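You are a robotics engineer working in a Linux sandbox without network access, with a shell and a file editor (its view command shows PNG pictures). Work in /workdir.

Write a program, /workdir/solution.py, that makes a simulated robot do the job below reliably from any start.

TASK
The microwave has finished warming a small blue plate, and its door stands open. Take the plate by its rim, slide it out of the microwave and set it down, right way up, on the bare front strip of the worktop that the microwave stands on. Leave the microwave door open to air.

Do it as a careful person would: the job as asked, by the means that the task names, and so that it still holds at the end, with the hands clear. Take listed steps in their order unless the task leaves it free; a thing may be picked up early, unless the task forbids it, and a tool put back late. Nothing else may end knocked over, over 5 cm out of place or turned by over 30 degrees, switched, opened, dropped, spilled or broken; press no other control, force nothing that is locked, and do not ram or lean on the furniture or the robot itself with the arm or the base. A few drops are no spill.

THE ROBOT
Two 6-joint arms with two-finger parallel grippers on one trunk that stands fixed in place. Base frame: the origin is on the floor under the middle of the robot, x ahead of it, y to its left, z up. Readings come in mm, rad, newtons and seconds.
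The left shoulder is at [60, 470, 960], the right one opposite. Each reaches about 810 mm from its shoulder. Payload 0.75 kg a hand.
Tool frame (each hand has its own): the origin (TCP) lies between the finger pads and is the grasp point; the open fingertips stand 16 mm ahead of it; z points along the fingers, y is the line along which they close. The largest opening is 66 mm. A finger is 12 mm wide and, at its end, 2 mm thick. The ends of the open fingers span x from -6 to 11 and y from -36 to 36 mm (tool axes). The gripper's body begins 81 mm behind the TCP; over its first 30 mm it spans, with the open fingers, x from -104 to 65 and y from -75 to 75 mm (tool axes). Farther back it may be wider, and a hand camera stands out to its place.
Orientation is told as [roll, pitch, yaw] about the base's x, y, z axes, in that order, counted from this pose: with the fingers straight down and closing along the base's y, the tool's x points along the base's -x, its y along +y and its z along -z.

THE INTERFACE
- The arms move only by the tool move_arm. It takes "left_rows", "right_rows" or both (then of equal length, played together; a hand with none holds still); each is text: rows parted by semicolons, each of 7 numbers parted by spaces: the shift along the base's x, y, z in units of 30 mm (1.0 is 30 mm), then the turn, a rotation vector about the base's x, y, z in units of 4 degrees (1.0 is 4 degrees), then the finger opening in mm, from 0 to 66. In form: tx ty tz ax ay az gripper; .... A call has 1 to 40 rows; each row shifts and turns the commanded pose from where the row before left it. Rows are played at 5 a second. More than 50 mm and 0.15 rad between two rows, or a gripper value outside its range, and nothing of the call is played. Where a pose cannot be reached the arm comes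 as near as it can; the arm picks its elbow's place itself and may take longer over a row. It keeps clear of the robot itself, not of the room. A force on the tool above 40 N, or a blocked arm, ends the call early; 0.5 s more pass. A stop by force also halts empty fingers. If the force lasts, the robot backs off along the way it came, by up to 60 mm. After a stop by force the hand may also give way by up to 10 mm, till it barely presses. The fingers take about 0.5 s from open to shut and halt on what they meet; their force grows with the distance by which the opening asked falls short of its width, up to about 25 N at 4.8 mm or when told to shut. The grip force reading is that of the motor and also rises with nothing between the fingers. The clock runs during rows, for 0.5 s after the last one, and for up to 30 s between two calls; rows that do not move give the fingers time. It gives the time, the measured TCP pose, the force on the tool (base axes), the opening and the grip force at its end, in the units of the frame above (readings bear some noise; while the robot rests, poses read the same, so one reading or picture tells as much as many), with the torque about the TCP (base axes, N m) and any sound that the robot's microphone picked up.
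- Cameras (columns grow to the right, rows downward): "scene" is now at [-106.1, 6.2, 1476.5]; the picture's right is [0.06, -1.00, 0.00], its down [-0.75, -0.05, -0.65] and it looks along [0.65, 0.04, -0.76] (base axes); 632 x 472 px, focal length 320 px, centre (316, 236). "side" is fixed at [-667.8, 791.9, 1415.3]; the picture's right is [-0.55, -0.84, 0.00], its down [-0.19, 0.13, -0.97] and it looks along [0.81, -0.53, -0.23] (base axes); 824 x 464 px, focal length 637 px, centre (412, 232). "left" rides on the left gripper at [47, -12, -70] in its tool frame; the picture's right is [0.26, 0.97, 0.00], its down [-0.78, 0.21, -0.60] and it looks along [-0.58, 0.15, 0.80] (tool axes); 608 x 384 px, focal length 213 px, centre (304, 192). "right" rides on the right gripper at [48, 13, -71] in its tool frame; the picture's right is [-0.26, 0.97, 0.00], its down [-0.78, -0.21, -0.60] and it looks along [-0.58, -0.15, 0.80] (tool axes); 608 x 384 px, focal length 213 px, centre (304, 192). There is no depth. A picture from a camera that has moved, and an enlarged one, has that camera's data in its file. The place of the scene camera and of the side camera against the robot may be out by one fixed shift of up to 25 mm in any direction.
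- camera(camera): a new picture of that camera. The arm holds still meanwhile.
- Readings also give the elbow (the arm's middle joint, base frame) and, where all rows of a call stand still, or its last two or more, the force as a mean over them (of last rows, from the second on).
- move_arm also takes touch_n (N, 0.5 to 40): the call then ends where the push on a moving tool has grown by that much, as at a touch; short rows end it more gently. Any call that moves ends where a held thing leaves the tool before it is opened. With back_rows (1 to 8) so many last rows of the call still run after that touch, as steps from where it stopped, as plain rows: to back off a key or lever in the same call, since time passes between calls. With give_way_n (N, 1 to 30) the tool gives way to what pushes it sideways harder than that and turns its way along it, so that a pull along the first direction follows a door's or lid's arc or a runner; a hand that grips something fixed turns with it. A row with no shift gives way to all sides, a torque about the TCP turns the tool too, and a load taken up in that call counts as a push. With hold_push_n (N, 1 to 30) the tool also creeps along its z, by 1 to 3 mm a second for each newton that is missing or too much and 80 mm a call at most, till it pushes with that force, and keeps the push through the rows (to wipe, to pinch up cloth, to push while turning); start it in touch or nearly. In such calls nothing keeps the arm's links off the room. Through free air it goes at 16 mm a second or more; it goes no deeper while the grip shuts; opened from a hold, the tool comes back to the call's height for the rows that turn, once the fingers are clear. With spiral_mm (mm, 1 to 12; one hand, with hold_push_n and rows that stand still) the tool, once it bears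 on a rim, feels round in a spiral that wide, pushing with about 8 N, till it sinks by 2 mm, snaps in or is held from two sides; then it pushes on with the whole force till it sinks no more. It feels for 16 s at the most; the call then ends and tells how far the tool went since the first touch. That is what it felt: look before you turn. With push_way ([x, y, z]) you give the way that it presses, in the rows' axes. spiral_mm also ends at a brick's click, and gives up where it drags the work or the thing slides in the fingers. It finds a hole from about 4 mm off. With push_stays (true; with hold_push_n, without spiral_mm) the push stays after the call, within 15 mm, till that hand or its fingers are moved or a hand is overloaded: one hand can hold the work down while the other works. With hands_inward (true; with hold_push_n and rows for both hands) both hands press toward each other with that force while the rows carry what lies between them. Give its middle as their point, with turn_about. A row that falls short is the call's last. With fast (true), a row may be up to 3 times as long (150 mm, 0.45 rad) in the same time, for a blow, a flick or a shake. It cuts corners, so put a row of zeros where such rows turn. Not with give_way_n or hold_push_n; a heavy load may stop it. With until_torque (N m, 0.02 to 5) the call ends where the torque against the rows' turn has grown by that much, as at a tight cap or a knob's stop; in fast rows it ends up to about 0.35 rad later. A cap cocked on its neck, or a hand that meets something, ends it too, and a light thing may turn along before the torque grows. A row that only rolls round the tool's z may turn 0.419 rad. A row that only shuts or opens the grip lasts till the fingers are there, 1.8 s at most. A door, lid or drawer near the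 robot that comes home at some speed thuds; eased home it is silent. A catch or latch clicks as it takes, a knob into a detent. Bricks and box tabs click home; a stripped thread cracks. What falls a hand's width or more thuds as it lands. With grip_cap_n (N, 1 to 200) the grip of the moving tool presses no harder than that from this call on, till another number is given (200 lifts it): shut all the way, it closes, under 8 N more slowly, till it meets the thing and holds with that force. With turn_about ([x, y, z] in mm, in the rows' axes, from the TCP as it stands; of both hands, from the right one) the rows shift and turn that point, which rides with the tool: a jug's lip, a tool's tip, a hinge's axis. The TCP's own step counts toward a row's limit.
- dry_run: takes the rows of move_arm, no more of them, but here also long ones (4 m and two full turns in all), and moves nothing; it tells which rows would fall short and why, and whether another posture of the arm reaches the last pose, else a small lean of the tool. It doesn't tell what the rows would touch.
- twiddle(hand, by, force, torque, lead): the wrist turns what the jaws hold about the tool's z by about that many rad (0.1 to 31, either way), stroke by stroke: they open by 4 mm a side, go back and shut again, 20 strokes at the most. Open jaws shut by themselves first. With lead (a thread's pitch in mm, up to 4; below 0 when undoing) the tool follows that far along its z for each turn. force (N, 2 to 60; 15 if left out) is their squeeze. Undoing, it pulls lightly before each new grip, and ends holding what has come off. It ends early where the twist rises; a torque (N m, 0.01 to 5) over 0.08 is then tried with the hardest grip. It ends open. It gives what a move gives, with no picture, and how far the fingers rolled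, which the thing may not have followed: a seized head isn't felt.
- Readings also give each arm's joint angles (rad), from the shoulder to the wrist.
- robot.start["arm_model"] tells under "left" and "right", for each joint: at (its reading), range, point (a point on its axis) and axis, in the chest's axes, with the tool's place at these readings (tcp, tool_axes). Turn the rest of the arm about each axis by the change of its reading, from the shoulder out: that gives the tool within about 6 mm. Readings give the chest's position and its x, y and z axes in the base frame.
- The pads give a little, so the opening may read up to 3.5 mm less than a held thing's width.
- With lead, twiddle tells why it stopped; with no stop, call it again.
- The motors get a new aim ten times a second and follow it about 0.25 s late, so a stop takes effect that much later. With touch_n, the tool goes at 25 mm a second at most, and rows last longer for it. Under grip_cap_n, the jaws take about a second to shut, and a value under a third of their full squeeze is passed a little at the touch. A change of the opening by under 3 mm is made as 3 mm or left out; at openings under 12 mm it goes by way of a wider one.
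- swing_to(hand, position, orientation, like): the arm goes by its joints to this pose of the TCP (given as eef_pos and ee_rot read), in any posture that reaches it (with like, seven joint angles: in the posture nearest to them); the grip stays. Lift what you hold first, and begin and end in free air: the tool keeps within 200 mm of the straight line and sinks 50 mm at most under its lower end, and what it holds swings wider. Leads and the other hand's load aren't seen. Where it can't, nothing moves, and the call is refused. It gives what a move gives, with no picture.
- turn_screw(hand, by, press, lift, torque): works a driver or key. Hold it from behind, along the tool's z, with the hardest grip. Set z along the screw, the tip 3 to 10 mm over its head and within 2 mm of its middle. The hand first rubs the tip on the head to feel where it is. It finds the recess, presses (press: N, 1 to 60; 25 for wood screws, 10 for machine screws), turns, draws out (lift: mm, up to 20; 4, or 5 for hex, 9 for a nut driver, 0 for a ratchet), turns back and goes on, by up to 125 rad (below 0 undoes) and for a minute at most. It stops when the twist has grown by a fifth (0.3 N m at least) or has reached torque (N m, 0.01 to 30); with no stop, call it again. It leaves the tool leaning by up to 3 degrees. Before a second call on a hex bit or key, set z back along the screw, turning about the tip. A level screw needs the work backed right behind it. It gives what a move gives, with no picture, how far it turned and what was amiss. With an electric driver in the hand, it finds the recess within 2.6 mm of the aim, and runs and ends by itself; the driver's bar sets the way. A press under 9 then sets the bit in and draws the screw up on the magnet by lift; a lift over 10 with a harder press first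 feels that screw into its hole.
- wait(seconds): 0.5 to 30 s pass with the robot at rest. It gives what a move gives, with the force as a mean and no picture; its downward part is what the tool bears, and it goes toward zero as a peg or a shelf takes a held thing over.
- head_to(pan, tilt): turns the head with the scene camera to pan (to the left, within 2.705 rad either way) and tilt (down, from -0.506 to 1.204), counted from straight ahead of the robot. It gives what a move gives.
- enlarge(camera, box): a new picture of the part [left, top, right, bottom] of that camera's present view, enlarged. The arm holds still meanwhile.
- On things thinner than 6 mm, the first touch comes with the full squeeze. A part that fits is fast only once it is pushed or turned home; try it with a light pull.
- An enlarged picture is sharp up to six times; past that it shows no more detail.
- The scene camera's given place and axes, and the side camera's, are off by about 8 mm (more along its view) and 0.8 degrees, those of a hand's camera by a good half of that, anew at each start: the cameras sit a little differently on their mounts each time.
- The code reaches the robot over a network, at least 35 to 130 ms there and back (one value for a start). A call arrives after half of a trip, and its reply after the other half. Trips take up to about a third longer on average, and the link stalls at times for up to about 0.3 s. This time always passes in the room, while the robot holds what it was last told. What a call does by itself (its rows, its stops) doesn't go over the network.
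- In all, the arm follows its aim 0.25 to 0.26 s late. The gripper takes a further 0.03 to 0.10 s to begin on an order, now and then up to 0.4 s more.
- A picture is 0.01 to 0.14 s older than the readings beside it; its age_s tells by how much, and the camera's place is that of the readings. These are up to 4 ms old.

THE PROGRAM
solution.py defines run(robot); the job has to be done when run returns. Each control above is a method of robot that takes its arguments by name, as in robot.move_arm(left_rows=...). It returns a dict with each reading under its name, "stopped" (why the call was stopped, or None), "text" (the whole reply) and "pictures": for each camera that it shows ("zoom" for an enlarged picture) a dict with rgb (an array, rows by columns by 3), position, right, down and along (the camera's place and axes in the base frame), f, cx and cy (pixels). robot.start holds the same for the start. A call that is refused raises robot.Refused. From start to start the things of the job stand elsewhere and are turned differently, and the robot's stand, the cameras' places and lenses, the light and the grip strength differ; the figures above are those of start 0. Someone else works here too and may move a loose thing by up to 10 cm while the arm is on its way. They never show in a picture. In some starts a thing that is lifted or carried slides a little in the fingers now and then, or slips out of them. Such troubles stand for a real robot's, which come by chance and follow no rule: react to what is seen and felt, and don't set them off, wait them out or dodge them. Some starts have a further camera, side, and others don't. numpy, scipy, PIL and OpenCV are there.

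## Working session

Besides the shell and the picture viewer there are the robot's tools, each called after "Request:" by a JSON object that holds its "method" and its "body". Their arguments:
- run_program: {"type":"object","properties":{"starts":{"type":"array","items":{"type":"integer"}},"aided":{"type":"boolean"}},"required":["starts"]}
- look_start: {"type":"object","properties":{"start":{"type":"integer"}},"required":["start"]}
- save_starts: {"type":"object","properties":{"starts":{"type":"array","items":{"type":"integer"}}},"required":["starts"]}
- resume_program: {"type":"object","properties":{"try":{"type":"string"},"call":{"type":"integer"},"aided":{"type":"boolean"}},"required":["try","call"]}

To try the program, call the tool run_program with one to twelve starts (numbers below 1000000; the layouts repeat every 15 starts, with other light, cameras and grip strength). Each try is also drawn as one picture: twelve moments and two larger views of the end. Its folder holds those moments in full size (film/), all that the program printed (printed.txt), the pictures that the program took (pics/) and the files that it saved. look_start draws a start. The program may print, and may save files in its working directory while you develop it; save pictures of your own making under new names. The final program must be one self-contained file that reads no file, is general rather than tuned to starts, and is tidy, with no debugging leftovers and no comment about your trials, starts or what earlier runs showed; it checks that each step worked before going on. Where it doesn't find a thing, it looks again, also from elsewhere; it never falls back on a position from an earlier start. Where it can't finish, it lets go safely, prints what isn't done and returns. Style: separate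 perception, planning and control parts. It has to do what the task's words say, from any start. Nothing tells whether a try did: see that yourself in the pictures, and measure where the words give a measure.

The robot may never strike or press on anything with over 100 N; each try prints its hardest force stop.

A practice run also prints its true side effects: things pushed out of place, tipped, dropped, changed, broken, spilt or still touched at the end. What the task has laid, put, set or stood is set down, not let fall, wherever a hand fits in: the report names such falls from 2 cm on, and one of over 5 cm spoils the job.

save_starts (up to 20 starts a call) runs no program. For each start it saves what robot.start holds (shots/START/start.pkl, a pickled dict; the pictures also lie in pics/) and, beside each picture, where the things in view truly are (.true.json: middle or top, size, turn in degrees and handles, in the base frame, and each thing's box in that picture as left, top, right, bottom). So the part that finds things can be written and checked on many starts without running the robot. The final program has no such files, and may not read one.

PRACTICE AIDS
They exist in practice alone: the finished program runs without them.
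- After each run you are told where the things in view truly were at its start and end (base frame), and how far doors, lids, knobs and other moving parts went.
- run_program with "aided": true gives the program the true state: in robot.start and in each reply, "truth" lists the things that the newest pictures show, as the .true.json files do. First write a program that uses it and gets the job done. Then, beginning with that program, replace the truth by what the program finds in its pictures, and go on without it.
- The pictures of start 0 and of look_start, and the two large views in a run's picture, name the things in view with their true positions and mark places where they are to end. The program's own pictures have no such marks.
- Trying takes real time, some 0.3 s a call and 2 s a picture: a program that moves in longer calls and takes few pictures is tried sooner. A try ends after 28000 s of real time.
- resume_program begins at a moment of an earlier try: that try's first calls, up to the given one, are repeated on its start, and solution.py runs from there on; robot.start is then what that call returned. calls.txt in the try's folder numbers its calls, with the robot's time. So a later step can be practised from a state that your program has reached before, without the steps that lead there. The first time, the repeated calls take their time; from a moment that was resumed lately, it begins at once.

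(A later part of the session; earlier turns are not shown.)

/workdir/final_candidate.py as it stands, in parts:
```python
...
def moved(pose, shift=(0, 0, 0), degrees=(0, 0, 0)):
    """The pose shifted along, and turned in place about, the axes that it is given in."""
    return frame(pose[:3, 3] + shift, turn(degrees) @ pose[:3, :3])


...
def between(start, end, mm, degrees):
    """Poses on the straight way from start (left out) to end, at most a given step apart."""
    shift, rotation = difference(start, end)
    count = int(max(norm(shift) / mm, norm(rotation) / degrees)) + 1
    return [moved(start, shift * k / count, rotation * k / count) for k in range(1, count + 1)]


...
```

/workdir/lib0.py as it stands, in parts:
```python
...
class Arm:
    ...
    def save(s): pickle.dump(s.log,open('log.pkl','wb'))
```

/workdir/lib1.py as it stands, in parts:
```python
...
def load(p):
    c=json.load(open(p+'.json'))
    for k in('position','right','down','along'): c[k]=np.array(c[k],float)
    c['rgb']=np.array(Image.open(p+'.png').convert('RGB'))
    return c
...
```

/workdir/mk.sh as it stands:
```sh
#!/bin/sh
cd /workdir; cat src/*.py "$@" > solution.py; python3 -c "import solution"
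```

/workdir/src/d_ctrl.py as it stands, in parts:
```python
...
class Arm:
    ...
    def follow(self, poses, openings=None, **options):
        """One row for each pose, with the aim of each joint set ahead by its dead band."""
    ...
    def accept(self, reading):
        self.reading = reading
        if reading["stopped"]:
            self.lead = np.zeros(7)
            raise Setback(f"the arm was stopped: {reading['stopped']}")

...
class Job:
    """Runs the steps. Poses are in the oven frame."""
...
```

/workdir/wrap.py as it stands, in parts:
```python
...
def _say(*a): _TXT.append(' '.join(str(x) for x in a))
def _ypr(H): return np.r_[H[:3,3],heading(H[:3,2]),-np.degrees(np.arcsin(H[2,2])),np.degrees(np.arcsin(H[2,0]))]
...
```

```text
truly, parts that move: soda maker head slides from 0 (shut) to 78 (open) mm: 0.5 at the start, 0.5 to 0.5 on the way, 0.5 at the end; microwave time dial turns from 0 (shut) to 330 (open) degrees: 0 at the start, 0 to 0 on the way, 0 at the end; microwave start button slides from 0 (shut) to 2 (open) mm: -0 at the start, -0 to -0 on the way, -0 at the end; soda maker gas button slides from 0 (shut) to 3 (open) mm: -0 at the start, -0 to -0 on the way, -0 at the end; microwave stop button slides from 0 (shut) to 2 (open) mm: -0 at the start, -0 to -0 on the way, -0 at the end; toaster cancel button slides from 0 (shut) to 2 (open) mm: -0 at the start, -0 to -0 on the way, -0 at the end; toaster browning dial turns from 0 (shut) to 250 (open) degrees: 100 at the start, 100 to 100 on the way, 100 at the end; microwave door turns from 0 (shut) to 100 (open) degrees: 100 at the start, 100 to 100 on the way, 100 at the end
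Done: setting the plate on the worktop.
Done: taking the hand clear.

start 307: the program ran to its end; ended at 65 s after 72 calls; force stops 0; side effects: none; picture: runs/033_start307/film.png
truly, at the start (base frame, mm): side plate middle [668.0, 499.0, 964.0], turned -90.0 degrees; left worktop top [430.0, -500.0, 900.0], turned -90.0 degrees; microwave door middle [298.0, 702.0, 1051.0], turned to 100.0 degrees (shut 0.0, open 100.0); soda maker head middle [399.0, -228.0, 1221.0], slid to 0.6 (shut 0.0, open 78.0); soda bottle middle [390.0, -228.0, 1010.0], turned -90.0 degrees; soda maker middle [440.0, -228.0, 1085.0], turned -90.0 degrees; slice of bread middle [409.0, -23.0, 921.0]; bread board middle [410.0, -23.0, 907.0], turned -90.0 degrees; soda maker gas button middle [502.0, -228.0, 1273.0], slid to -0.0 (shut 0.0, open 3.0); milk jug middle [420.0, -370.0, 950.0], turned -90.0 degrees; sponge middle [400.0, 800.0, 916.0]; toaster browning dial middle [572.0, -58.0, 938.0], turned to 100.0 degrees (shut 0.0, open 250.0); toaster cancel button middle [575.0, 2.0, 938.0], slid to -0.0 (shut 0.0, open 2.0); microwave time dial middle [473.0, 251.0, 1057.0], turned to 0.0 degrees (shut 0.0, open 330.0); toaster lever middle [681.0, -28.0, 1026.0], slid to -0.0 (shut 0.0, open 76.0)
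truly, at the end (base frame, mm): side plate middle [397.0, 419.0, 912.0], turned -78.0 degrees; left worktop top [430.0, -500.0, 900.0], turned -90.0 degrees; soda maker head middle [399.0, -228.0, 1221.0], slid to 0.6 (shut 0.0, open 78.0); soda bottle middle [390.0, -228.0, 1010.0], turned -90.0 degrees; microwave time dial middle [473.0, 251.0, 1057.0], turned to 0.0 degrees (shut 0.0, open 330.0); microwave stop button middle [482.0, 273.0, 949.0], slid to -0.0 (shut 0.0, open 2.0); microwave start button middle [482.0, 229.0, 949.0], slid to -0.0 (shut 0.0, open 2.0); soda maker middle [440.0, -228.0, 1085.0], turned -90.0 degrees; slice of bread middle [409.0, -23.0, 921.0]; bread board middle [410.0, -23.0, 907.0], turned -90.0 degrees; soda maker gas button middle [502.0, -228.0, 1273.0], slid to -0.0 (shut 0.0, open 3.0); microwave door middle [298.0, 702.0, 1051.0], turned to 100.0 degrees (shut 0.0, open 100.0); milk jug middle [420.0, -370.0, 950.0], turned -90.0 degrees; china cupboard drawer middle [510.0, 367.0, 761.0], slid to 0.0 (shut 0.0, open 414.0); toaster browning dial middle [572.0, -58.0, 938.0], turned to 100.0 degrees (shut 0.0, open 250.0); toaster cancel button middle [575.0, 2.0, 938.0], slid to -0.0 (shut 0.0, open 2.0)
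truly, parts that move: microwave door turns from 0 (shut) to 100 (open) degrees: 100 at the start, 100 to 100 on the way, 100 at the end; soda maker head slides from 0 (shut) to 78 (open) mm: 0.6 at the start, 0.6 to 0.6 on the way, 0.6 at the end; soda maker gas button slides from 0 (shut) to 3 (open) mm: -0 at the start, -0 to -0 on the way, -0 at the end; toaster browning dial turns from 0 (shut) to 250 (open) degrees: 100 at the start, 100 to 100 on the way, 100 at the end; toaster cancel button slides from 0 (shut) to 2 (open) mm: -0 at the start, -0 to -0 on the way, -0 at the end; microwave time dial turns from 0 (shut) to 330 (open) degrees: 0 at the start, 0 to 0 on the way, 0 at the end; toaster lever slides from 0 (shut) to 76 (open) mm: -0 at the start, -0 to -0 on the way, -0 at the end; microwave stop button slides from 0 (shut) to 2 (open) mm: -0 at the start, -0 to -0 on the way, -0 at the end
Done: setting the plate on the worktop.
Done: taking the hand clear.

start 308: the program ran to its end; ended at 53 s after 46 calls; force stops 0; side effects: none; picture: runs/033_start308/film.png
truly, at the start (base frame, mm): side plate middle [769.0, 502.0, 964.0], turned -82.0 degrees; left worktop top [530.0, -500.0, 900.0], turned -90.0 degrees; soda maker head middle [527.0, -140.0, 1221.0], slid to 0.5 (shut 0.0, open 78.0); soda bottle middle [518.0, -140.0, 1010.0], turned -90.0 degrees; microwave time dial middle [573.0, 251.0, 1057.0], turned to 0.0 degrees (shut 0.0, open 330.0); slice of bread middle [537.0, 65.0, 921.0]; bread board middle [538.0, 65.0, 907.0], turned -90.0 degrees; soda maker middle [568.0, -140.0, 1085.0], turned -90.0 degrees; microwave start button middle [582.0, 229.0, 949.0], slid to -0.0 (shut 0.0, open 2.0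); microwave stop button middle [582.0, 273.0, 949.0], slid to -0.0 (shut 0.0, open 2.0); milk jug middle [520.0, -370.0, 950.0], turned -90.0 degrees; soda maker gas button middle [630.0, -140.0, 1273.0], slid to -0.0 (shut 0.0, open 3.0)
truly, at the end (base frame, mm): side plate middle [490.0, 505.0, 912.0], turned -83.0 degrees; left worktop top [530.0, -500.0, 900.0], turned -90.0 degrees; microwave door middle [398.0, 701.0, 1051.0], turned to 100.0 degrees (shut 0.0, open 100.0); soda maker head middle [527.0, -140.0, 1221.0], slid to 0.5 (shut 0.0, open 78.0); soda bottle middle [518.0, -140.0, 1010.0], turned -90.0 degrees; microwave time dial middle [573.0, 251.0, 1057.0], turned to 0.0 degrees (shut 0.0, open 330.0); microwave stop button middle [582.0, 273.0, 949.0], slid to -0.0 (shut 0.0, open 2.0); microwave start button middle [582.0, 229.0, 949.0], slid to -0.0 (shut 0.0, open 2.0); sponge middle [500.0, 800.0, 916.0]; soda maker middle [568.0, -140.0, 1085.0], turned -90.0 degrees; china cupboard drawer middle [610.0, 367.0, 761.0], slid to 0.0 (shut 0.0, open 414.0); milk jug middle [520.0, -370.0, 950.0], turned -90.0 degrees; slice of bread middle [537.0, 65.0, 921.0]; soda maker gas button middle [630.0, -140.0, 1273.0], slid to -0.0 (shut 0.0, open 3.0); bread board middle [538.0, 65.0, 907.0], turned -90.0 degrees; microwave turntable middle [779.0, 487.0, 948.0], turned to -0.0 degrees (shut 0.0, open 90.0)
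truly, parts that move: soda maker head slides from 0 (shut) to 78 (open) mm: 0.5 at the start, 0.5 to 0.5 on the way, 0.5 at the end; microwave time dial turns from 0 (shut) to 330 (open) degrees: 0 at the start, 0 to 0 on the way, 0 at the end; microwave start button slides from 0 (shut) to 2 (open) mm: -0 at the start, -0 to -0 on the way, -0 at the end; microwave stop button slides from 0 (shut) to 2 (open) mm: -0 at the start, -0 to -0 on the way, -0 at the end; soda maker gas button slides from 0 (shut) to 3 (open) mm: -0 at the start, -0 to -0 on the way, -0 at the end; microwave door turns from 0 (shut) to 100 (open) degrees: 100 at the start, 100 to 100 on the way, 100 at the end; microwave turntable turns from 0 (shut) to 90 (open) degrees: -0 at the start, -0 to -0 on the way, -0 at the end; china cupboard drawer slides from 0 (shut) to 414 (open) mm: 0 at the start, 0 to 0 on the way, 0 at the end
Done: setting the plate on the worktop.
Done: taking the hand clear.

start 309: the program ran to its end; ended at 53 s after 47 calls; force stops 0; side effects: none; picture: runs/033_start309/film.png
truly, at the start (base frame, mm): side plate middle [760.0, 509.0, 964.0], turned 6.0 degrees; left worktop top [530.0, -500.0, 900.0], turned -90.0 degrees; microwave door middle [398.0, 702.0, 1051.0], turned to 100.0 degrees (shut 0.0, open 100.0); soda maker head middle [499.0, -202.0, 1221.0], slid to 0.6 (shut 0.0, open 78.0); soda bottle middle [490.0, -202.0, 1010.0], turned -90.0 degrees; slice of bread middle [509.0, 3.0, 921.0]; soda maker middle [540.0, -202.0, 1085.0], turned -90.0 degrees; bread board middle [510.0, 3.0, 907.0], turned -90.0 degrees; sponge middle [500.0, 800.0, 916.0]; soda maker gas button middle [602.0, -202.0, 1273.0], slid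 to -0.0 (shut 0.0, open 3.0); milk jug middle [520.0, -370.0, 950.0], turned -90.0 degrees
truly, at the end (base frame, mm): side plate middle [496.0, 508.0, 912.0], turned 9.0 degrees; left worktop top [530.0, -500.0, 900.0], turned -90.0 degrees; microwave door middle [398.0, 702.0, 1051.0], turned to 100.0 degrees (shut 0.0, open 100.0); soda maker head middle [499.0, -202.0, 1221.0], slid to 0.6 (shut 0.0, open 78.0); soda bottle middle [490.0, -202.0, 1010.0], turned -90.0 degrees; microwave time dial middle [573.0, 252.0, 1057.0], turned to 0.0 degrees (shut 0.0, open 330.0); microwave stop button middle [582.0, 274.0, 949.0], slid to -0.0 (shut 0.0, open 2.0); microwave start button middle [582.0, 230.0, 949.0], slid to -0.0 (shut 0.0, open 2.0); slice of bread middle [509.0, 3.0, 921.0]; soda maker middle [540.0, -202.0, 1085.0], turned -90.0 degrees; bread board middle [510.0, 3.0, 907.0], turned -90.0 degrees; china cupboard drawer middle [610.0, 367.0, 761.0], slid to 0.0 (shut 0.0, open 414.0); sponge middle [500.0, 800.0, 916.0]; soda maker gas button middle [602.0, -202.0, 1273.0], slid to -0.0 (shut 0.0, open 3.0); milk jug middle [520.0, -370.0, 950.0], turned -90.0 degrees; microwave turntable middle [779.0, 488.0, 948.0], turned to -0.0 degrees (shut 0.0, open 90.0)
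truly, parts that move: microwave door turns from 0 (shut) to 100 (open) degrees: 100 at the start, 100 to 100 on the way, 100 at the end; soda maker head slides from 0 (shut) to 78 (open) mm: 0.6 at the start, 0.6 to 0.6 on the way, 0.6 at the end; soda maker gas button slides from 0 (shut) to 3 (open) mm: -0 at the start, -0 to -0 on the way, -0 at the end; microwave time dial turns from 0 (shut) to 330 (open) degrees: 0 at the start, 0 to 0 on the way, 0 at the end; microwave stop button slides from 0 (shut) to 2 (open) mm: -0 at the start, -0 to -0 on the way, -0 at the end; microwave start button slides from 0 (shut) to 2 (open) mm: -0 at the start, -0 to -0 on the way, -0 at the end; microwave turntable turns from 0 (shut) to 90 (open) degrees: 0 at the start, 0 to 0 on the way, -0 at the end; china cupboard drawer slides from 0 (shut) to 414 (open) mm: 0 at the start, 0 to 0 on the way, 0 at the end
Done: setting the plate on the worktop.
Done: taking the hand clear.

start 310: the program ran to its end; ended at 64 s after 50 calls; force stops 1, the hardest at 40 N; side effects: none; picture: runs/033_start310/film.png
truly, at the start (base frame, mm): side plate middle [716.0, 375.0, 964.0], turned 96.0 degrees; left worktop top [480.0, -650.0, 900.0], turned -90.0 degrees; soda maker head middle [449.0, -348.0, 1221.0], slid to 0.6 (shut 0.0, open 78.0); soda bottle middle [440.0, -348.0, 1010.0], turned -90.0 degrees; soda maker middle [490.0, -348.0, 1085.0], turned -90.0 degrees; microwave door middle [348.0, 551.0, 1051.0], turned to 100.0 degrees (shut 0.0, open 100.0); slice of bread middle [459.0, -143.0, 921.0]; soda maker gas button middle [552.0, -348.0, 1273.0], slid to -0.0 (shut 0.0, open 3.0); bread board middle [460.0, -143.0, 907.0], turned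 -90.0 degrees; sponge middle [450.0, 650.0, 916.0]; milk jug middle [470.0, -520.0, 950.0], turned -90.0 degrees; toaster browning dial middle [621.0, -178.0, 938.0], turned to 100.0 degrees (shut 0.0, open 250.0); microwave turntable middle [729.0, 337.0, 948.0], turned to -0.0 degrees (shut 0.0, open 90.0); microwave time dial middle [523.0, 101.0, 1057.0], turned to 0.0 degrees (shut 0.0, open 330.0); toaster lever middle [731.0, -148.0, 1026.0], slid to -0.0 (shut 0.0, open 76.0); microwave start button middle [532.0, 79.0, 949.0], slid to -0.0 (shut 0.0, open 2.0)
truly, at the end (base frame, mm): side plate middle [438.0, 355.0, 912.0], turned 93.0 degrees; soda maker head middle [449.0, -348.0, 1221.0], slid to 0.6 (shut 0.0, open 78.0); soda bottle middle [440.0, -348.0, 1010.0], turned -90.0 degrees; microwave door middle [348.0, 551.0, 1051.0], turned to 99.7 degrees (shut 0.0, open 100.0); soda maker middle [490.0, -348.0, 1085.0], turned -90.0 degrees; slice of bread middle [459.0, -143.0, 921.0]; bread board middle [460.0, -143.0, 907.0], turned -90.0 degrees; microwave time dial middle [523.0, 101.0, 1057.0], turned to 0.0 degrees (shut 0.0, open 330.0); microwave stop button middle [532.0, 123.0, 949.0], slid to -0.0 (shut 0.0, open 2.0); milk jug middle [470.0, -520.0, 950.0], turned -90.0 degrees; microwave start button middle [532.0, 79.0, 949.0], slid to -0.0 (shut 0.0, open 2.0); sponge middle [450.0, 650.0, 916.0]; toaster browning dial middle [621.0, -178.0, 938.0], turned to 100.0 degrees (shut 0.0, open 250.0); china cupboard drawer middle [560.0, 217.0, 761.0], slid to 0.0 (shut 0.0, open 414.0); microwave turntable middle [729.0, 337.0, 948.0], turned to -0.2 degrees (shut 0.0, open 90.0); toaster lever middle [731.0, -148.0, 1026.0], slid to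 -0.0 (shut 0.0, open 76.0)
truly, parts that move: soda maker head slides from 0 (shut) to 78 (open) mm: 0.6 at the start, 0.6 to 0.6 on the way, 0.6 at the end; microwave door turns from 0 (shut) to 100 (open) degrees: 100 at the start, 99.7 to 100 on the way, 99.7 at the end; soda maker gas button slides from 0 (shut) to 3 (open) mm: -0 at the start, -0 to -0 on the way, -0 at the end; toaster browning dial turns from 0 (shut) to 250 (open) degrees: 100 at the start, 100 to 100 on the way, 100 at the end; microwave turntable turns from 0 (shut) to 90 (open) degrees: -0 at the start, -0.2 to -0 on the way, -0.2 at the end; microwave time dial turns from 0 (shut) to 330 (open) degrees: 0 at the start, 0 to 0 on the way, 0 at the end; toaster lever slides from 0 (shut) to 76 (open) mm: -0 at the start, -0 to -0 on the way, -0 at the end; microwave start button slides from 0 (shut) to 2 (open) mm: -0 at the start, -0 to -0 on the way, -0 at the end
Setback: the arm was stopped: stopped in row 5 (left hand): the force on the tool passed its limit at 40 N (the readings are from after the stop); the commanded pose is now the measured one
Done: setting the plate on the worktop.
Done: taking the hand clear.

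start 311: the program ran to its end; ended at 4 s after 2 calls; force stops 1, the hardest at 40 N; side effects: microwave door was changed; microwave door is still touched; picture: runs/033_start311/film.png
truly, at the start (base frame, mm): side plate middle [675.0, 394.0, 964.0], turned -27.0 degrees; left worktop top [430.0, -600.0, 900.0], turned -90.0 degrees; soda maker head middle [399.0, -314.0, 1221.0], slid to 0.6 (shut 0.0, open 78.0); soda bottle middle [390.0, -314.0, 1010.0], turned -90.0 degrees; microwave door middle [298.0, 601.0, 1051.0], turned to 99.9 degrees (shut 0.0, open 100.0); soda maker middle [440.0, -314.0, 1085.0], turned -90.0 degrees; slice of bread middle [409.0, -109.0, 921.0]; bread board middle [410.0, -109.0, 907.0], turned -90.0 degrees; soda maker gas button middle [502.0, -314.0, 1273.0], slid to -0.0 (shut 0.0, open 3.0); sponge middle [400.0, 700.0, 916.0]; milk jug middle [420.0, -470.0, 950.0], turned -90.0 degrees; toaster browning dial middle [572.0, -144.0, 938.0], turned to 100.0 degrees (shut 0.0, open 250.0); toaster cancel button middle [575.0, -84.0, 938.0], slid to -0.0 (shut 0.0, open 2.0); microwave turntable middle [678.0, 388.0, 948.0], turned to -0.0 degrees (shut 0.0, open 90.0); microwave time dial middle [473.0, 152.0, 1057.0], turned to 0.0 degrees (shut 0.0, open 330.0); toaster lever middle [681.0, -114.0, 1026.0], slid to -0.0 (shut 0.0, open 76.0)
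truly, at the end (base frame, mm): side plate middle [675.0, 394.0, 964.0], turned -27.0 degrees; left worktop top [430.0, -600.0, 900.0], turned -90.0 degrees; soda maker head middle [399.0, -314.0, 1221.0], slid to 0.6 (shut 0.0, open 78.0); soda bottle middle [390.0, -314.0, 1010.0], turned -90.0 degrees; microwave door middle [297.0, 573.0, 1051.0], turned to 91.4 degrees (shut 0.0, open 100.0); soda maker middle [440.0, -314.0, 1085.0], turned -90.0 degrees; slice of bread middle [409.0, -109.0, 921.0]; bread board middle [410.0, -109.0, 907.0], turned -90.0 degrees; soda maker gas button middle [502.0, -314.0, 1273.0], slid to -0.0 (shut 0.0, open 3.0); sponge middle [400.0, 700.0, 916.0]; milk jug middle [420.0, -470.0, 950.0], turned -90.0 degrees; toaster browning dial middle [572.0, -144.0, 938.0], turned to 100.0 degrees (shut 0.0, open 250.0); microwave turntable middle [678.0, 388.0, 948.0], turned to -0.0 degrees (shut 0.0, open 90.0); toaster cancel button middle [575.0, -84.0, 938.0], slid to -0.0 (shut 0.0, open 2.0); microwave time dial middle [473.0, 152.0, 1057.0], turned to 0.0 degrees (shut 0.0, open 330.0); toaster lever middle [681.0, -114.0, 1026.0], slid to -0.0 (shut 0.0, open 76.0)
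truly, parts that move: soda maker head slides from 0 (shut) to 78 (open) mm: 0.6 at the start, 0.6 to 0.6 on the way, 0.6 at the end; microwave door turns from 0 (shut) to 100 (open) degrees: 99.9 at the start, 89.4 to 99.9 on the way, 91.4 at the end; soda maker gas button slides from 0 (shut) to 3 (open) mm: -0 at the start, -0 to -0 on the way, -0 at the end; toaster browning dial turns from 0 (shut) to 250 (open) degrees: 100 at the start, 100 to 100 on the way, 100 at the end; toaster cancel button slides from 0 (shut) to 2 (open) mm: -0 at the start, -0 to -0 on the way, -0 at the end; microwave turntable turns from 0 (shut) to 90 (open) degrees: -0 at the start, -0 to -0 on the way, -0 at the end; microwave time dial turns from 0 (shut) to 330 (open) degrees: 0 at the start, 0 to 0 on the way, 0 at the end; toaster lever slides from 0 (shut) to 76 (open) mm: -0 at the start, -0 to -0 on the way, -0 at the end
NOT done: setting the plate on the worktop (the arm was stopped: stopped in row 3 (left hand): the force on the tool passed its limit at 40 N (the readings are from after the stop); the commanded pose is now the measured one).
Done: taking the hand clear.
```

```bash
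cd /workdir && cp solution.py final_candidate.py; cat runs/033_start311/calls.txt | cut -c1-900; echo; head -8 runs/033_start310/calls.txt | cut -c1-400; grep -n -i stop runs/033_start310/calls.txt | cut -c1-300; ls runs/033_start311/film runs/033_start311/pics
```

```text
1 2.6 s move_arm
2 3.8 s move_arm

1 1.5 s move_arm
2 7.1 s move_arm
3 9.9 s move_arm
4 14.9 s move_arm
5 16.4 s head_to
6 16.4 s camera
7 16.9 s enlarge
8 17.4 s enlarge
runs/033_start311/film:
00_0s.png
01_0s.png
02_0s.png
03_0s.png
04_0s.png
05_0s.png
06_4s.png
07_4s.png
08_4s.png
09_4s.png
10_4s.png
11_4s.png

runs/033_start311/pics:
000_left.json
000_left.png
000_right.json
000_right.png
000_scene.json
000_scene.png
000_side.json
000_side.png
```

View /workdir/runs/033_start311/film.png

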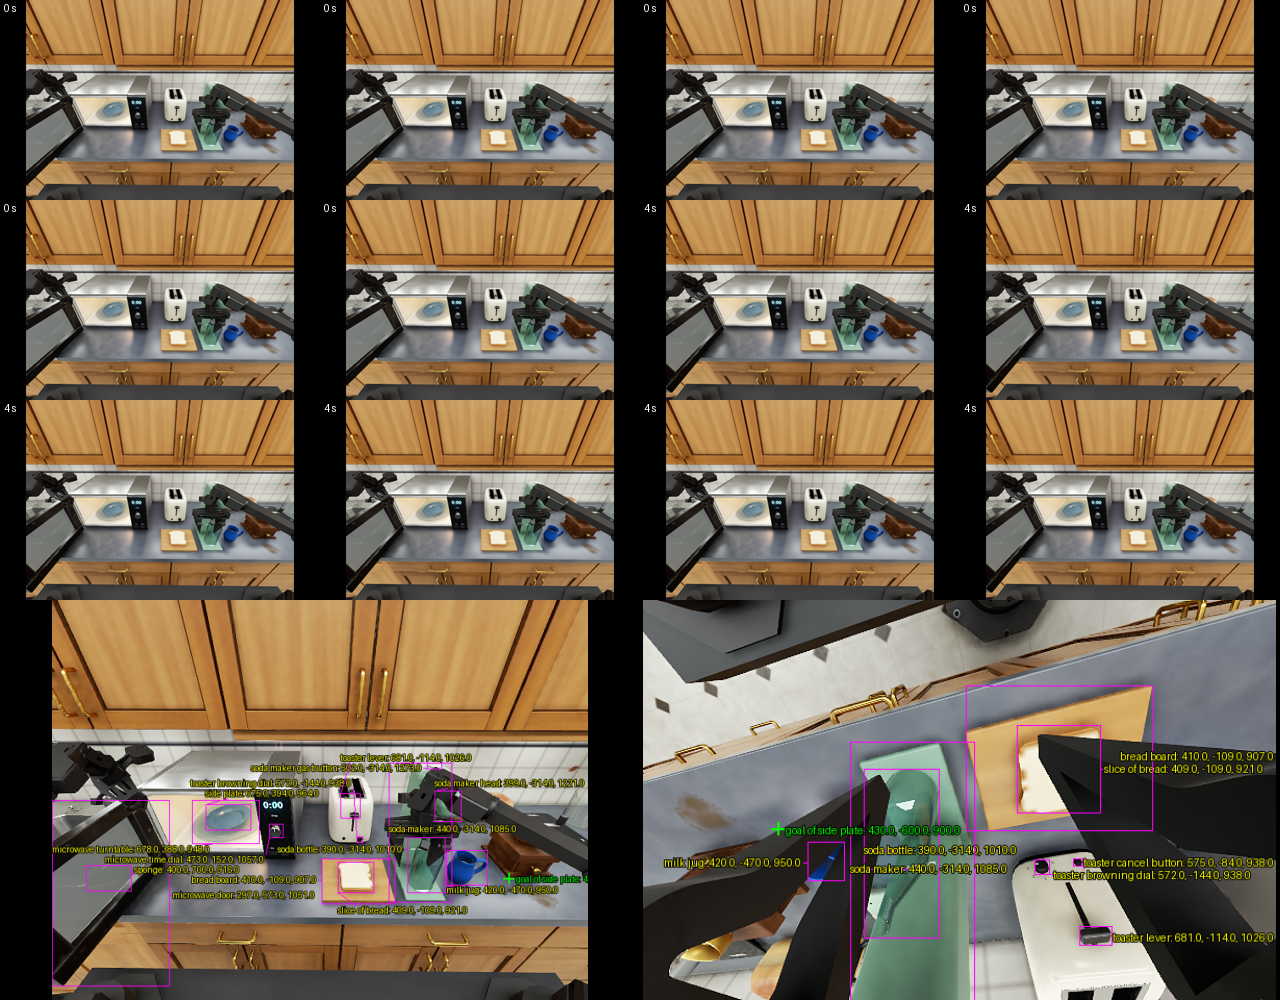

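Request:
{"method": "save_starts", "body": {"starts": [310,311,10,11,12,13,14,26,131,206,101,25,40,100,205]}}

```text
shots/310: start.pkl, pics/000_scene.true.json, pics/000_right.true.json, pics/000_left.true.json
shots/311: start.pkl, pics/000_scene.true.json, pics/000_right.true.json, pics/000_left.true.json, pics/000_side.true.json
start 10: the simulator could not run this start; take another
shots/11: start.pkl, pics/000_scene.true.json, pics/000_right.true.json, pics/000_left.true.json, pics/000_side.true.json
shots/12: start.pkl, pics/000_scene.true.json, pics/000_right.true.json, pics/000_left.true.json, pics/000_side.true.json
shots/13: start.pkl, pics/000_scene.true.json, pics/000_right.true.json, pics/000_left.true.json, pics/000_side.true.json
shots/14: start.pkl, pics/000_scene.true.json, pics/000_right.true.json, pics/000_left.true.json, pics/000_side.true.json
shots/26: start.pkl, pics/000_scene.true.json, pics/000_right.true.json, pics/000_left.true.json, pics/000_side.true.json
shots/131: start.pkl, pics/000_scene.true.json, pics/000_right.true.json, pics/000_left.true.json, pics/000_side.true.json
shots/206: start.pkl, pics/000_scene.true.json, pics/000_right.true.json, pics/000_left.true.json, pics/000_side.true.json
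shots/101: start.pkl, pics/000_scene.true.json, pics/000_right.true.json, pics/000_left.true.json
shots/25: start.pkl, pics/000_scene.true.json, pics/000_right.true.json, pics/000_left.true.json
shots/40: start.pkl, pics/000_scene.true.json, pics/000_right.true.json, pics/000_left.true.json, pics/000_side.true.json
shots/100: start.pkl, pics/000_scene.true.json, pics/000_right.true.json, pics/000_left.true.json, pics/000_side.true.json
shots/205: start.pkl, pics/000_scene.true.json, pics/000_right.true.json, pics/000_left.true.json, pics/000_side.true.json
```

```bash
cd /workdir && python3 - <<'EOF'
import pickle,glob,json,numpy as np
from PIL import Image
ss=sorted((int(d.split('/')[1]) for d in glob.glob('shots/*')),key=lambda s:(s%15,s))
for s in ss:
    d=pickle.load(open(f'shots/{s}/start.pkl','rb'))
    W=None
    for f in glob.glob(f'shots/{s}/pics/*.true.json'):
        j=json.load(open(f)); j=j if isinstance(j,list) else j.get('things',j.get('truth'))
        for t in j:
            if t['name']=='left worktop': W=np.array([t['top'][0]+80,t['top'][1]+988,900.])
    print(s%15,s,d['left_eef_pos'],None if W is None else (np.array(d['left_eef_pos'])-W).round(),d['left_ee_rot'],d['left_ft_force'],d['left_opening'])
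ims=[Image.open(f'shots/{s}/pics/000_{c}.png').convert('RGB').resize((660,400)) if glob.glob(f'shots/{s}/pics/000_{c}.png') else Image.new('RGB',(660,400)) for s in (310,311) for c in ('left','side')]
m=Image.new('RGB',(1320,800))
for i,im in enumerate(ims): m.paste(im,(660*(i%2),400*(i//2)))
m.save('pics/m.png')
EOF
```

```text
0 0 [271.4, 643.2, 1217.8] [-289.  205.  318.] [-0.012, 0.016, 0.002] [-1.1, -1.1, -0.9] 65.9
1 1 [283.4, 64.4, 1126.0] [-277. -374.  226.] [0.012, 0.005, 0.0] [-0.5, 0.9, -0.7] 65.9
2 2 [279.1, 633.5, 1220.0] [-281.  196.  320.] [-0.014, 0.017, 0.0] [0.8, 0.1, 0.6] 66.1
3 3 [272.4, 641.7, 1220.9] [-288.  204.  321.] [-0.014, 0.017, 0.0] [0.2, 0.7, 1.1] 66.1
4 4 [272.6, 641.2, 1220.6] [-237.  203.  321.] [-0.012, 0.015, 0.0] [-0.6, -0.6, -0.5] 65.9
5 5 [281.9, 69.1, 1125.4] [-278. -369.  225.] [0.012, 0.008, -0.001] [0.2, -0.4, 1.1] 66.0
6 6 [315.1, 538.3, 1135.6] [-295.  150.  236.] [-0.012, -0.047, -0.293] [-2.9, -6.0, -1.2] 65.6
6 21 [396.4, 469.8, 1123.0] [-214.   82.  223.] [0.0, 0.012, 0.003] [-0.1, -0.9, 0.8] 65.9
6 36 [282.3, 614.4, 1127.4] [-328.  226.  227.] [0.002, 0.002, -0.005] [0.3, -0.2, 0.8] 66.0
6 51 [284.3, 60.5, 1125.5] [-326. -328.  226.] [0.014, 0.007, -0.002] [0.7, -2.9, 2.4] 65.9
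7 7 [260.2, 654.5, 1194.5] [-250.  166.  294.] [-0.015, 0.016, 0.0] [1.4, -0.5, -0.7] 66.0
8 8 [267.3, 114.5, 1126.5] [-343. -374.  226.] [0.012, 0.007, 0.0] [0.3, -0.5, 0.7] 66.1
9 9 [366.1, 639.3, 1164.5] [-244.  151.  264.] [0.049, -0.092, -0.255] [0.8, -2.3, 5.0] 65.7
9 24 [329.5, 695.2, 1201.8] [-280.  207.  302.] [0.167, -0.195, -0.119] [-0.5, -0.6, 1.5] 66.1
9 39 [324.0, 718.3, 1129.4] [-286.  230.  229.] [0.005, -0.002, 0.002] [0.8, -0.3, 1.2] 66.0
9 54 [358.4, 646.6, 1177.4] [-252.  159.  277.] [0.033, -0.167, -0.249] [-0.1, -2.0, 4.1] 65.5
10 25 [299.9, 470.0, 1157.3] [-260.  132.  257.] [-0.002, 0.011, -0.002] [0.8, 0.1, -0.2] 66.0
10 40 [377.9, 653.1, 1115.6] [-182.  315.  216.] [-0.014, 0.03, 0.0] [0.8, 0.2, 0.6] 66.0
10 55 [286.1, 52.4, 1125.7] [-274. -286.  226.] [0.014, 0.007, -0.002] [-1.7, 3.7, -2.3] 66.0
10 70 [285.4, 53.1, 1125.6] [-275. -285.  226.] [0.014, 0.007, -0.002] [-2.9, 2.5, -3.2] 66.1
10 100 [372.8, 651.5, 1124.0] [-187.  314.  224.] [-0.002, 0.005, 0.005] [0.0, -0.1, -0.7] 65.9
10 205 [374.5, 650.7, 1127.6] [-186.  313.  228.] [0.003, -0.003, -0.005] [0.0, 0.4, -0.9] 65.9
10 310 [537.4, 537.7, 1207.9] [-23. 200. 308.] [0.229, -0.651, -0.265] [5.9, 0.9, 4.6] 65.9
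11 11 [283.9, 64.4, 1126.4] [-226. -324.  226.] [0.012, 0.005, 0.0] [0.8, -3.8, 2.4] 66.0
11 26 [286.2, 53.0, 1126.3] [-224. -335.  226.] [0.012, 0.005, 0.002] [3.4, -6.0, 5.5] 66.0
11 101 [289.3, 613.8, 1118.8] [-221.  226.  219.] [-0.014, 0.019, -0.007] [-0.7, 0.5, -0.2] 65.9
11 131 [285.5, 57.5, 1126.4] [-224. -330.  226.] [0.012, 0.005, 0.0] [3.0, -6.2, 4.9] 65.9
11 206 [284.3, 613.0, 1127.0] [-226.  225.  227.] [0.002, -0.007, 0.0] [0.2, -0.5, -0.5] 66.0
11 311 [433.2, 526.4, 1195.8] [-77. 138. 296.] [0.372, -0.354, -0.691] [-7.1, -6.0, -14.3] 65.8
12 12 [300.1, 468.9, 1157.4] [-260.  131.  257.] [-0.002, 0.007, 0.0] [0.3, 0.5, -0.5] 66.1
12 42 [300.1, 468.8, 1157.6] [-260.  131.  258.] [-0.002, 0.009, -0.007] [0.1, 0.7, -0.4] 65.9
12 57 [286.7, 48.6, 1125.8] [-273. -289.  226.] [0.013, 0.008, -0.002] [-0.3, 0.0, -0.5] 66.0
13 13 [378.6, 545.0, 1198.1] [-181.  157.  298.] [0.229, -0.412, -0.63] [0.8, -1.1, -3.1] 65.7
13 28 [283.6, 64.4, 1125.9] [-276. -324.  226.] [0.012, 0.007, 0.0] [-0.3, 0.8, -0.6] 66.1
13 43 [285.7, 54.1, 1125.6] [-274. -334.  226.] [0.012, 0.007, -0.002] [-1.5, 1.5, -1.2] 65.9
13 58 [280.4, 619.5, 1126.7] [-280.  232.  227.] [0.004, -0.007, -0.007] [-0.8, -1.4, -0.3] 66.1
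13 73 [281.0, 619.8, 1126.4] [-279.  232.  226.] [0.002, -0.003, -0.007] [0.1, 0.3, -0.6] 66.0
13 88 [282.7, 68.3, 1125.5] [-277. -320.  226.] [0.012, 0.007, -0.002] [-0.7, 1.4, -0.6] 66.0
14 14 [272.1, 642.3, 1219.5] [-288.  204.  320.] [-0.01, 0.016, 0.002] [-0.4, 0.6, -0.2] 66.0
```

View /workdir/pics/m.png

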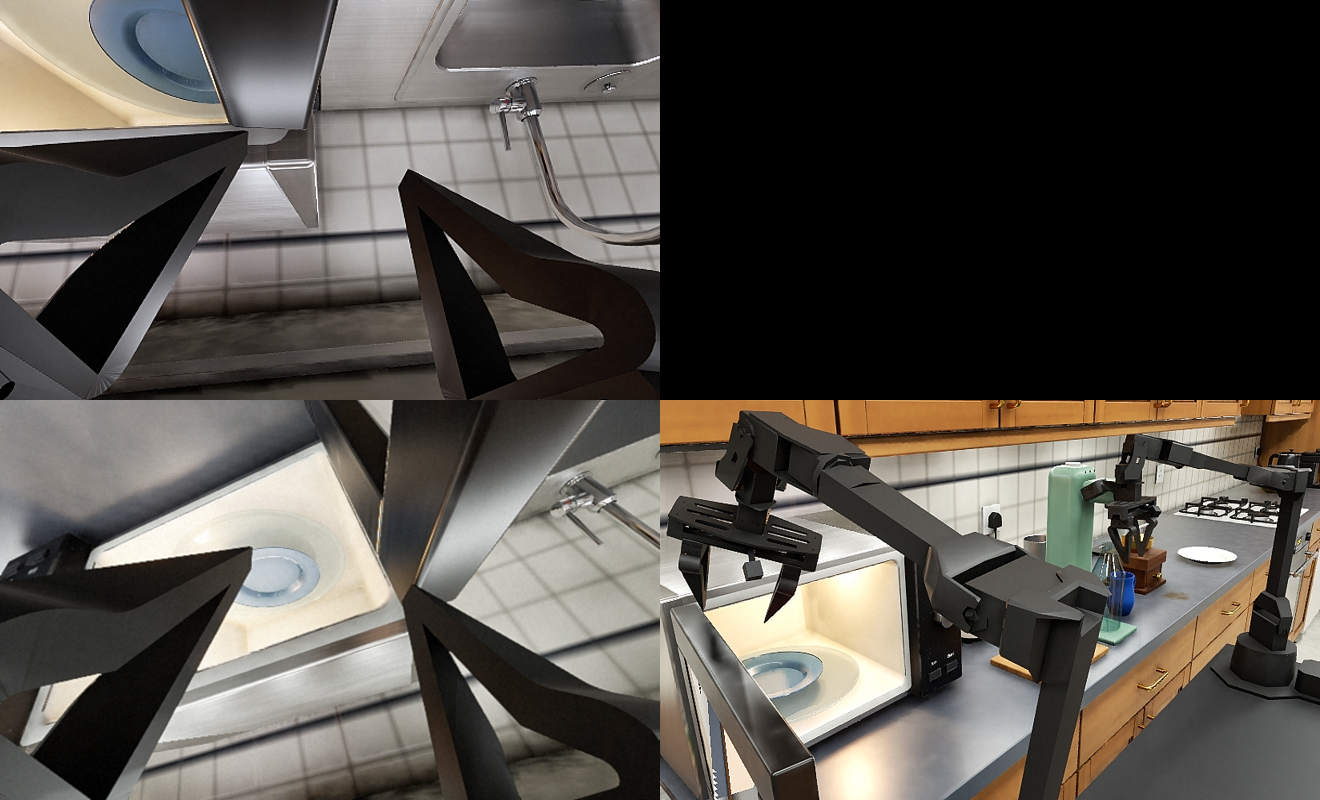

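```bash
cd /workdir && python3 - <<'EOF'
from PIL import Image
a=Image.open('shots/311/pics/000_scene.png').convert('RGB');b=Image.open('shots/311/pics/000_side.png').convert('RGB')
m=Image.new('RGB',(a.width+b.width,472));m.paste(a,(0,0));m.paste(b,(a.width,0));m.save('pics/m.png');print(a.size,b.size)
EOF
cat > xlift.py <<'EOF'
def do(self):
    arm=self.arm
    _say('start',_ypr(arm.pose),self.robot.start['left_joint angles'])
    arm.accept(self.robot.wait(seconds=0.5))
    arm.follow([arm.pose])
    start = arm.pose
    outward = (start[:3, 3] - self.arm.kinematics.shoulder) * (1, 1, 0)
    reach, rise = norm(outward), max(1255 - start[2, 3], 35)
    shift = (0,0, rise) - outward / reach * max(reach - 400, 0)
    lean = np.cross(outward / reach, (0, 0, 8 + 0.15 * rise))
    for p in between(start, moved(start, shift, lean), rise / 9, 4):
        _say('aim',_ypr(p));arm.follow([p]);_say(arm.reading['left_joint angles'],arm.reading['left_wrist_torque'],[t for t in arm.reading['truth'] if 'microwave door' in t['name']][0]['centre'])
    self.robot.camera(camera='left');self.robot.camera(camera='scene')
    try: self.robot.camera(camera='side')
    except Exception: pass
Job.do=do
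EOF
./mk.sh xlift.py wrap.py
```

```text
(632, 472) (824, 464)
```

View /workdir/pics/m.png

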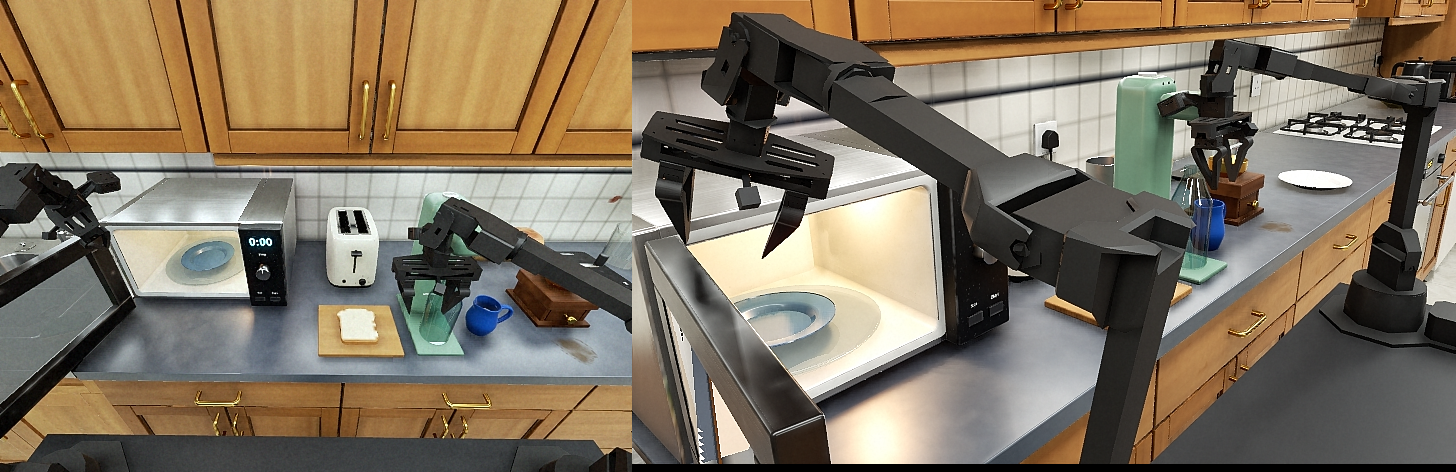

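Request:
{"method": "run_program", "body": {"starts": [311,310], "aided": true}}

```text
start 311: the program ran to its end; ended at 6 s after 7 calls; force stops 0; side effects: microwave door was changed; microwave door is still touched; picture: runs/035_start311/film.png
truly, at the start (base frame, mm): side plate middle [675.0, 394.0, 964.0], turned -27.0 degrees; left worktop top [430.0, -600.0, 900.0], turned -90.0 degrees; soda maker head middle [399.0, -314.0, 1221.0], slid to 0.6 (shut 0.0, open 78.0); soda bottle middle [390.0, -314.0, 1010.0], turned -90.0 degrees; microwave door middle [298.0, 601.0, 1051.0], turned to 99.9 degrees (shut 0.0, open 100.0); soda maker middle [440.0, -314.0, 1085.0], turned -90.0 degrees; slice of bread middle [409.0, -109.0, 921.0]; bread board middle [410.0, -109.0, 907.0], turned -90.0 degrees; soda maker gas button middle [502.0, -314.0, 1273.0], slid to -0.0 (shut 0.0, open 3.0); sponge middle [400.0, 700.0, 916.0]; milk jug middle [420.0, -470.0, 950.0], turned -90.0 degrees; toaster browning dial middle [572.0, -144.0, 938.0], turned to 100.0 degrees (shut 0.0, open 250.0); toaster cancel button middle [575.0, -84.0, 938.0], slid to -0.0 (shut 0.0, open 2.0); microwave turntable middle [678.0, 388.0, 948.0], turned to -0.0 degrees (shut 0.0, open 90.0); microwave time dial middle [473.0, 152.0, 1057.0], turned to 0.0 degrees (shut 0.0, open 330.0); toaster lever middle [681.0, -114.0, 1026.0], slid to -0.0 (shut 0.0, open 76.0)
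truly, at the end (base frame, mm): side plate middle [675.0, 394.0, 964.0], turned -27.0 degrees; left worktop top [430.0, -600.0, 900.0], turned -90.0 degrees; soda maker head middle [399.0, -314.0, 1221.0], slid to 0.6 (shut 0.0, open 78.0); soda bottle middle [390.0, -314.0, 1010.0], turned -90.0 degrees; microwave door middle [297.0, 570.0, 1051.0], turned to 90.3 degrees (shut 0.0, open 100.0); soda maker middle [440.0, -314.0, 1085.0], turned -90.0 degrees; slice of bread middle [409.0, -109.0, 921.0]; bread board middle [410.0, -109.0, 907.0], turned -90.0 degrees; soda maker gas button middle [502.0, -314.0, 1273.0], slid to -0.0 (shut 0.0, open 3.0); sponge middle [400.0, 700.0, 916.0]; milk jug middle [420.0, -470.0, 950.0], turned -90.0 degrees; toaster browning dial middle [572.0, -144.0, 938.0], turned to 100.0 degrees (shut 0.0, open 250.0); microwave turntable middle [678.0, 388.0, 948.0], turned to -0.0 degrees (shut 0.0, open 90.0); toaster cancel button middle [575.0, -84.0, 938.0], slid to -0.0 (shut 0.0, open 2.0); microwave time dial middle [473.0, 152.0, 1057.0], turned to 0.0 degrees (shut 0.0, open 330.0); toaster lever middle [681.0, -114.0, 1026.0], slid to -0.0 (shut 0.0, open 76.0)
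truly, parts that move: soda maker head slides from 0 (shut) to 78 (open) mm: 0.6 at the start, 0.6 to 0.6 on the way, 0.6 at the end; microwave door turns from 0 (shut) to 100 (open) degrees: 99.9 at the start, 90.3 to 99.9 on the way, 90.3 at the end; soda maker gas button slides from 0 (shut) to 3 (open) mm: -0 at the start, -0 to -0 on the way, -0 at the end; toaster browning dial turns from 0 (shut) to 250 (open) degrees: 100 at the start, 100 to 100 on the way, 100 at the end; toaster cancel button slides from 0 (shut) to 2 (open) mm: -0 at the start, -0 to -0 on the way, -0 at the end; microwave turntable turns from 0 (shut) to 90 (open) degrees: -0 at the start, -0 to -0 on the way, -0 at the end; microwave time dial turns from 0 (shut) to 330 (open) degrees: 0 at the start, 0 to 0 on the way, 0 at the end; toaster lever slides from 0 (shut) to 76 (open) mm: -0 at the start, -0 to -0 on the way, -0 at the end
NOT done: setting the plate on the worktop (the arm was stopped: stopped in row 1 (left hand): the arm was blocked (hand on something outside); the commanded pose is now the measured one).
Done: taking the hand clear.

start 310: the program ran to its end; ended at 4 s after 4 calls; force stops 1, the hardest at 40 N; side effects: microwave door is still touched; picture: runs/035_start310/film.png
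truly, at the start (base frame, mm): side plate middle [716.0, 375.0, 964.0], turned 96.0 degrees; left worktop top [480.0, -650.0, 900.0], turned -90.0 degrees; soda maker head middle [449.0, -348.0, 1221.0], slid to 0.6 (shut 0.0, open 78.0); soda bottle middle [440.0, -348.0, 1010.0], turned -90.0 degrees; soda maker middle [490.0, -348.0, 1085.0], turned -90.0 degrees; microwave door middle [348.0, 551.0, 1051.0], turned to 100.0 degrees (shut 0.0, open 100.0); slice of bread middle [459.0, -143.0, 921.0]; soda maker gas button middle [552.0, -348.0, 1273.0], slid to -0.0 (shut 0.0, open 3.0); bread board middle [460.0, -143.0, 907.0], turned -90.0 degrees; sponge middle [450.0, 650.0, 916.0]; milk jug middle [470.0, -520.0, 950.0], turned -90.0 degrees; toaster browning dial middle [621.0, -178.0, 938.0], turned to 100.0 degrees (shut 0.0, open 250.0); microwave turntable middle [729.0, 337.0, 948.0], turned to -0.0 degrees (shut 0.0, open 90.0); microwave time dial middle [523.0, 101.0, 1057.0], turned to 0.0 degrees (shut 0.0, open 330.0); toaster lever middle [731.0, -148.0, 1026.0], slid to -0.0 (shut 0.0, open 76.0); microwave start button middle [532.0, 79.0, 949.0], slid to -0.0 (shut 0.0, open 2.0)
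truly, at the end (base frame, mm): side plate middle [716.0, 375.0, 964.0], turned 96.0 degrees; left worktop top [480.0, -650.0, 900.0], turned -90.0 degrees; soda maker head middle [449.0, -348.0, 1221.0], slid to 0.6 (shut 0.0, open 78.0); soda bottle middle [440.0, -348.0, 1010.0], turned -90.0 degrees; microwave door middle [348.0, 551.0, 1051.0], turned to 100.0 degrees (shut 0.0, open 100.0); soda maker middle [490.0, -348.0, 1085.0], turned -90.0 degrees; slice of bread middle [459.0, -143.0, 921.0]; soda maker gas button middle [552.0, -348.0, 1273.0], slid to -0.0 (shut 0.0, open 3.0); bread board middle [460.0, -143.0, 907.0], turned -90.0 degrees; sponge middle [450.0, 650.0, 916.0]; milk jug middle [470.0, -520.0, 950.0], turned -90.0 degrees; toaster browning dial middle [621.0, -178.0, 938.0], turned to 100.0 degrees (shut 0.0, open 250.0); microwave turntable middle [729.0, 337.0, 948.0], turned to -0.0 degrees (shut 0.0, open 90.0); microwave time dial middle [523.0, 101.0, 1057.0], turned to 0.0 degrees (shut 0.0, open 330.0); toaster lever middle [731.0, -148.0, 1026.0], slid to -0.0 (shut 0.0, open 76.0); microwave start button middle [532.0, 79.0, 949.0], slid to -0.0 (shut 0.0, open 2.0)
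truly, parts that move: soda maker head slides from 0 (shut) to 78 (open) mm: 0.6 at the start, 0.6 to 0.6 on the way, 0.6 at the end; microwave door turns from 0 (shut) to 100 (open) degrees: 100 at the start, 100 to 100 on the way, 100 at the end; soda maker gas button slides from 0 (shut) to 3 (open) mm: -0 at the start, -0 to -0 on the way, -0 at the end; toaster browning dial turns from 0 (shut) to 250 (open) degrees: 100 at the start, 100 to 100 on the way, 100 at the end; microwave turntable turns from 0 (shut) to 90 (open) degrees: -0 at the start, -0 to -0 on the way, -0 at the end; microwave time dial turns from 0 (shut) to 330 (open) degrees: 0 at the start, 0 to 0 on the way, 0 at the end; toaster lever slides from 0 (shut) to 76 (open) mm: -0 at the start, -0 to -0 on the way, -0 at the end; microwave start button slides from 0 (shut) to 2 (open) mm: -0 at the start, -0 to -0 on the way, -0 at the end
NOT done: setting the plate on the worktop (the arm was stopped: stopped in row 1 (left hand): the force on the tool passed its limit at 40 N (the readings are from after the stop); the commanded pose is now the measured one).
Done: taking the hand clear.
```

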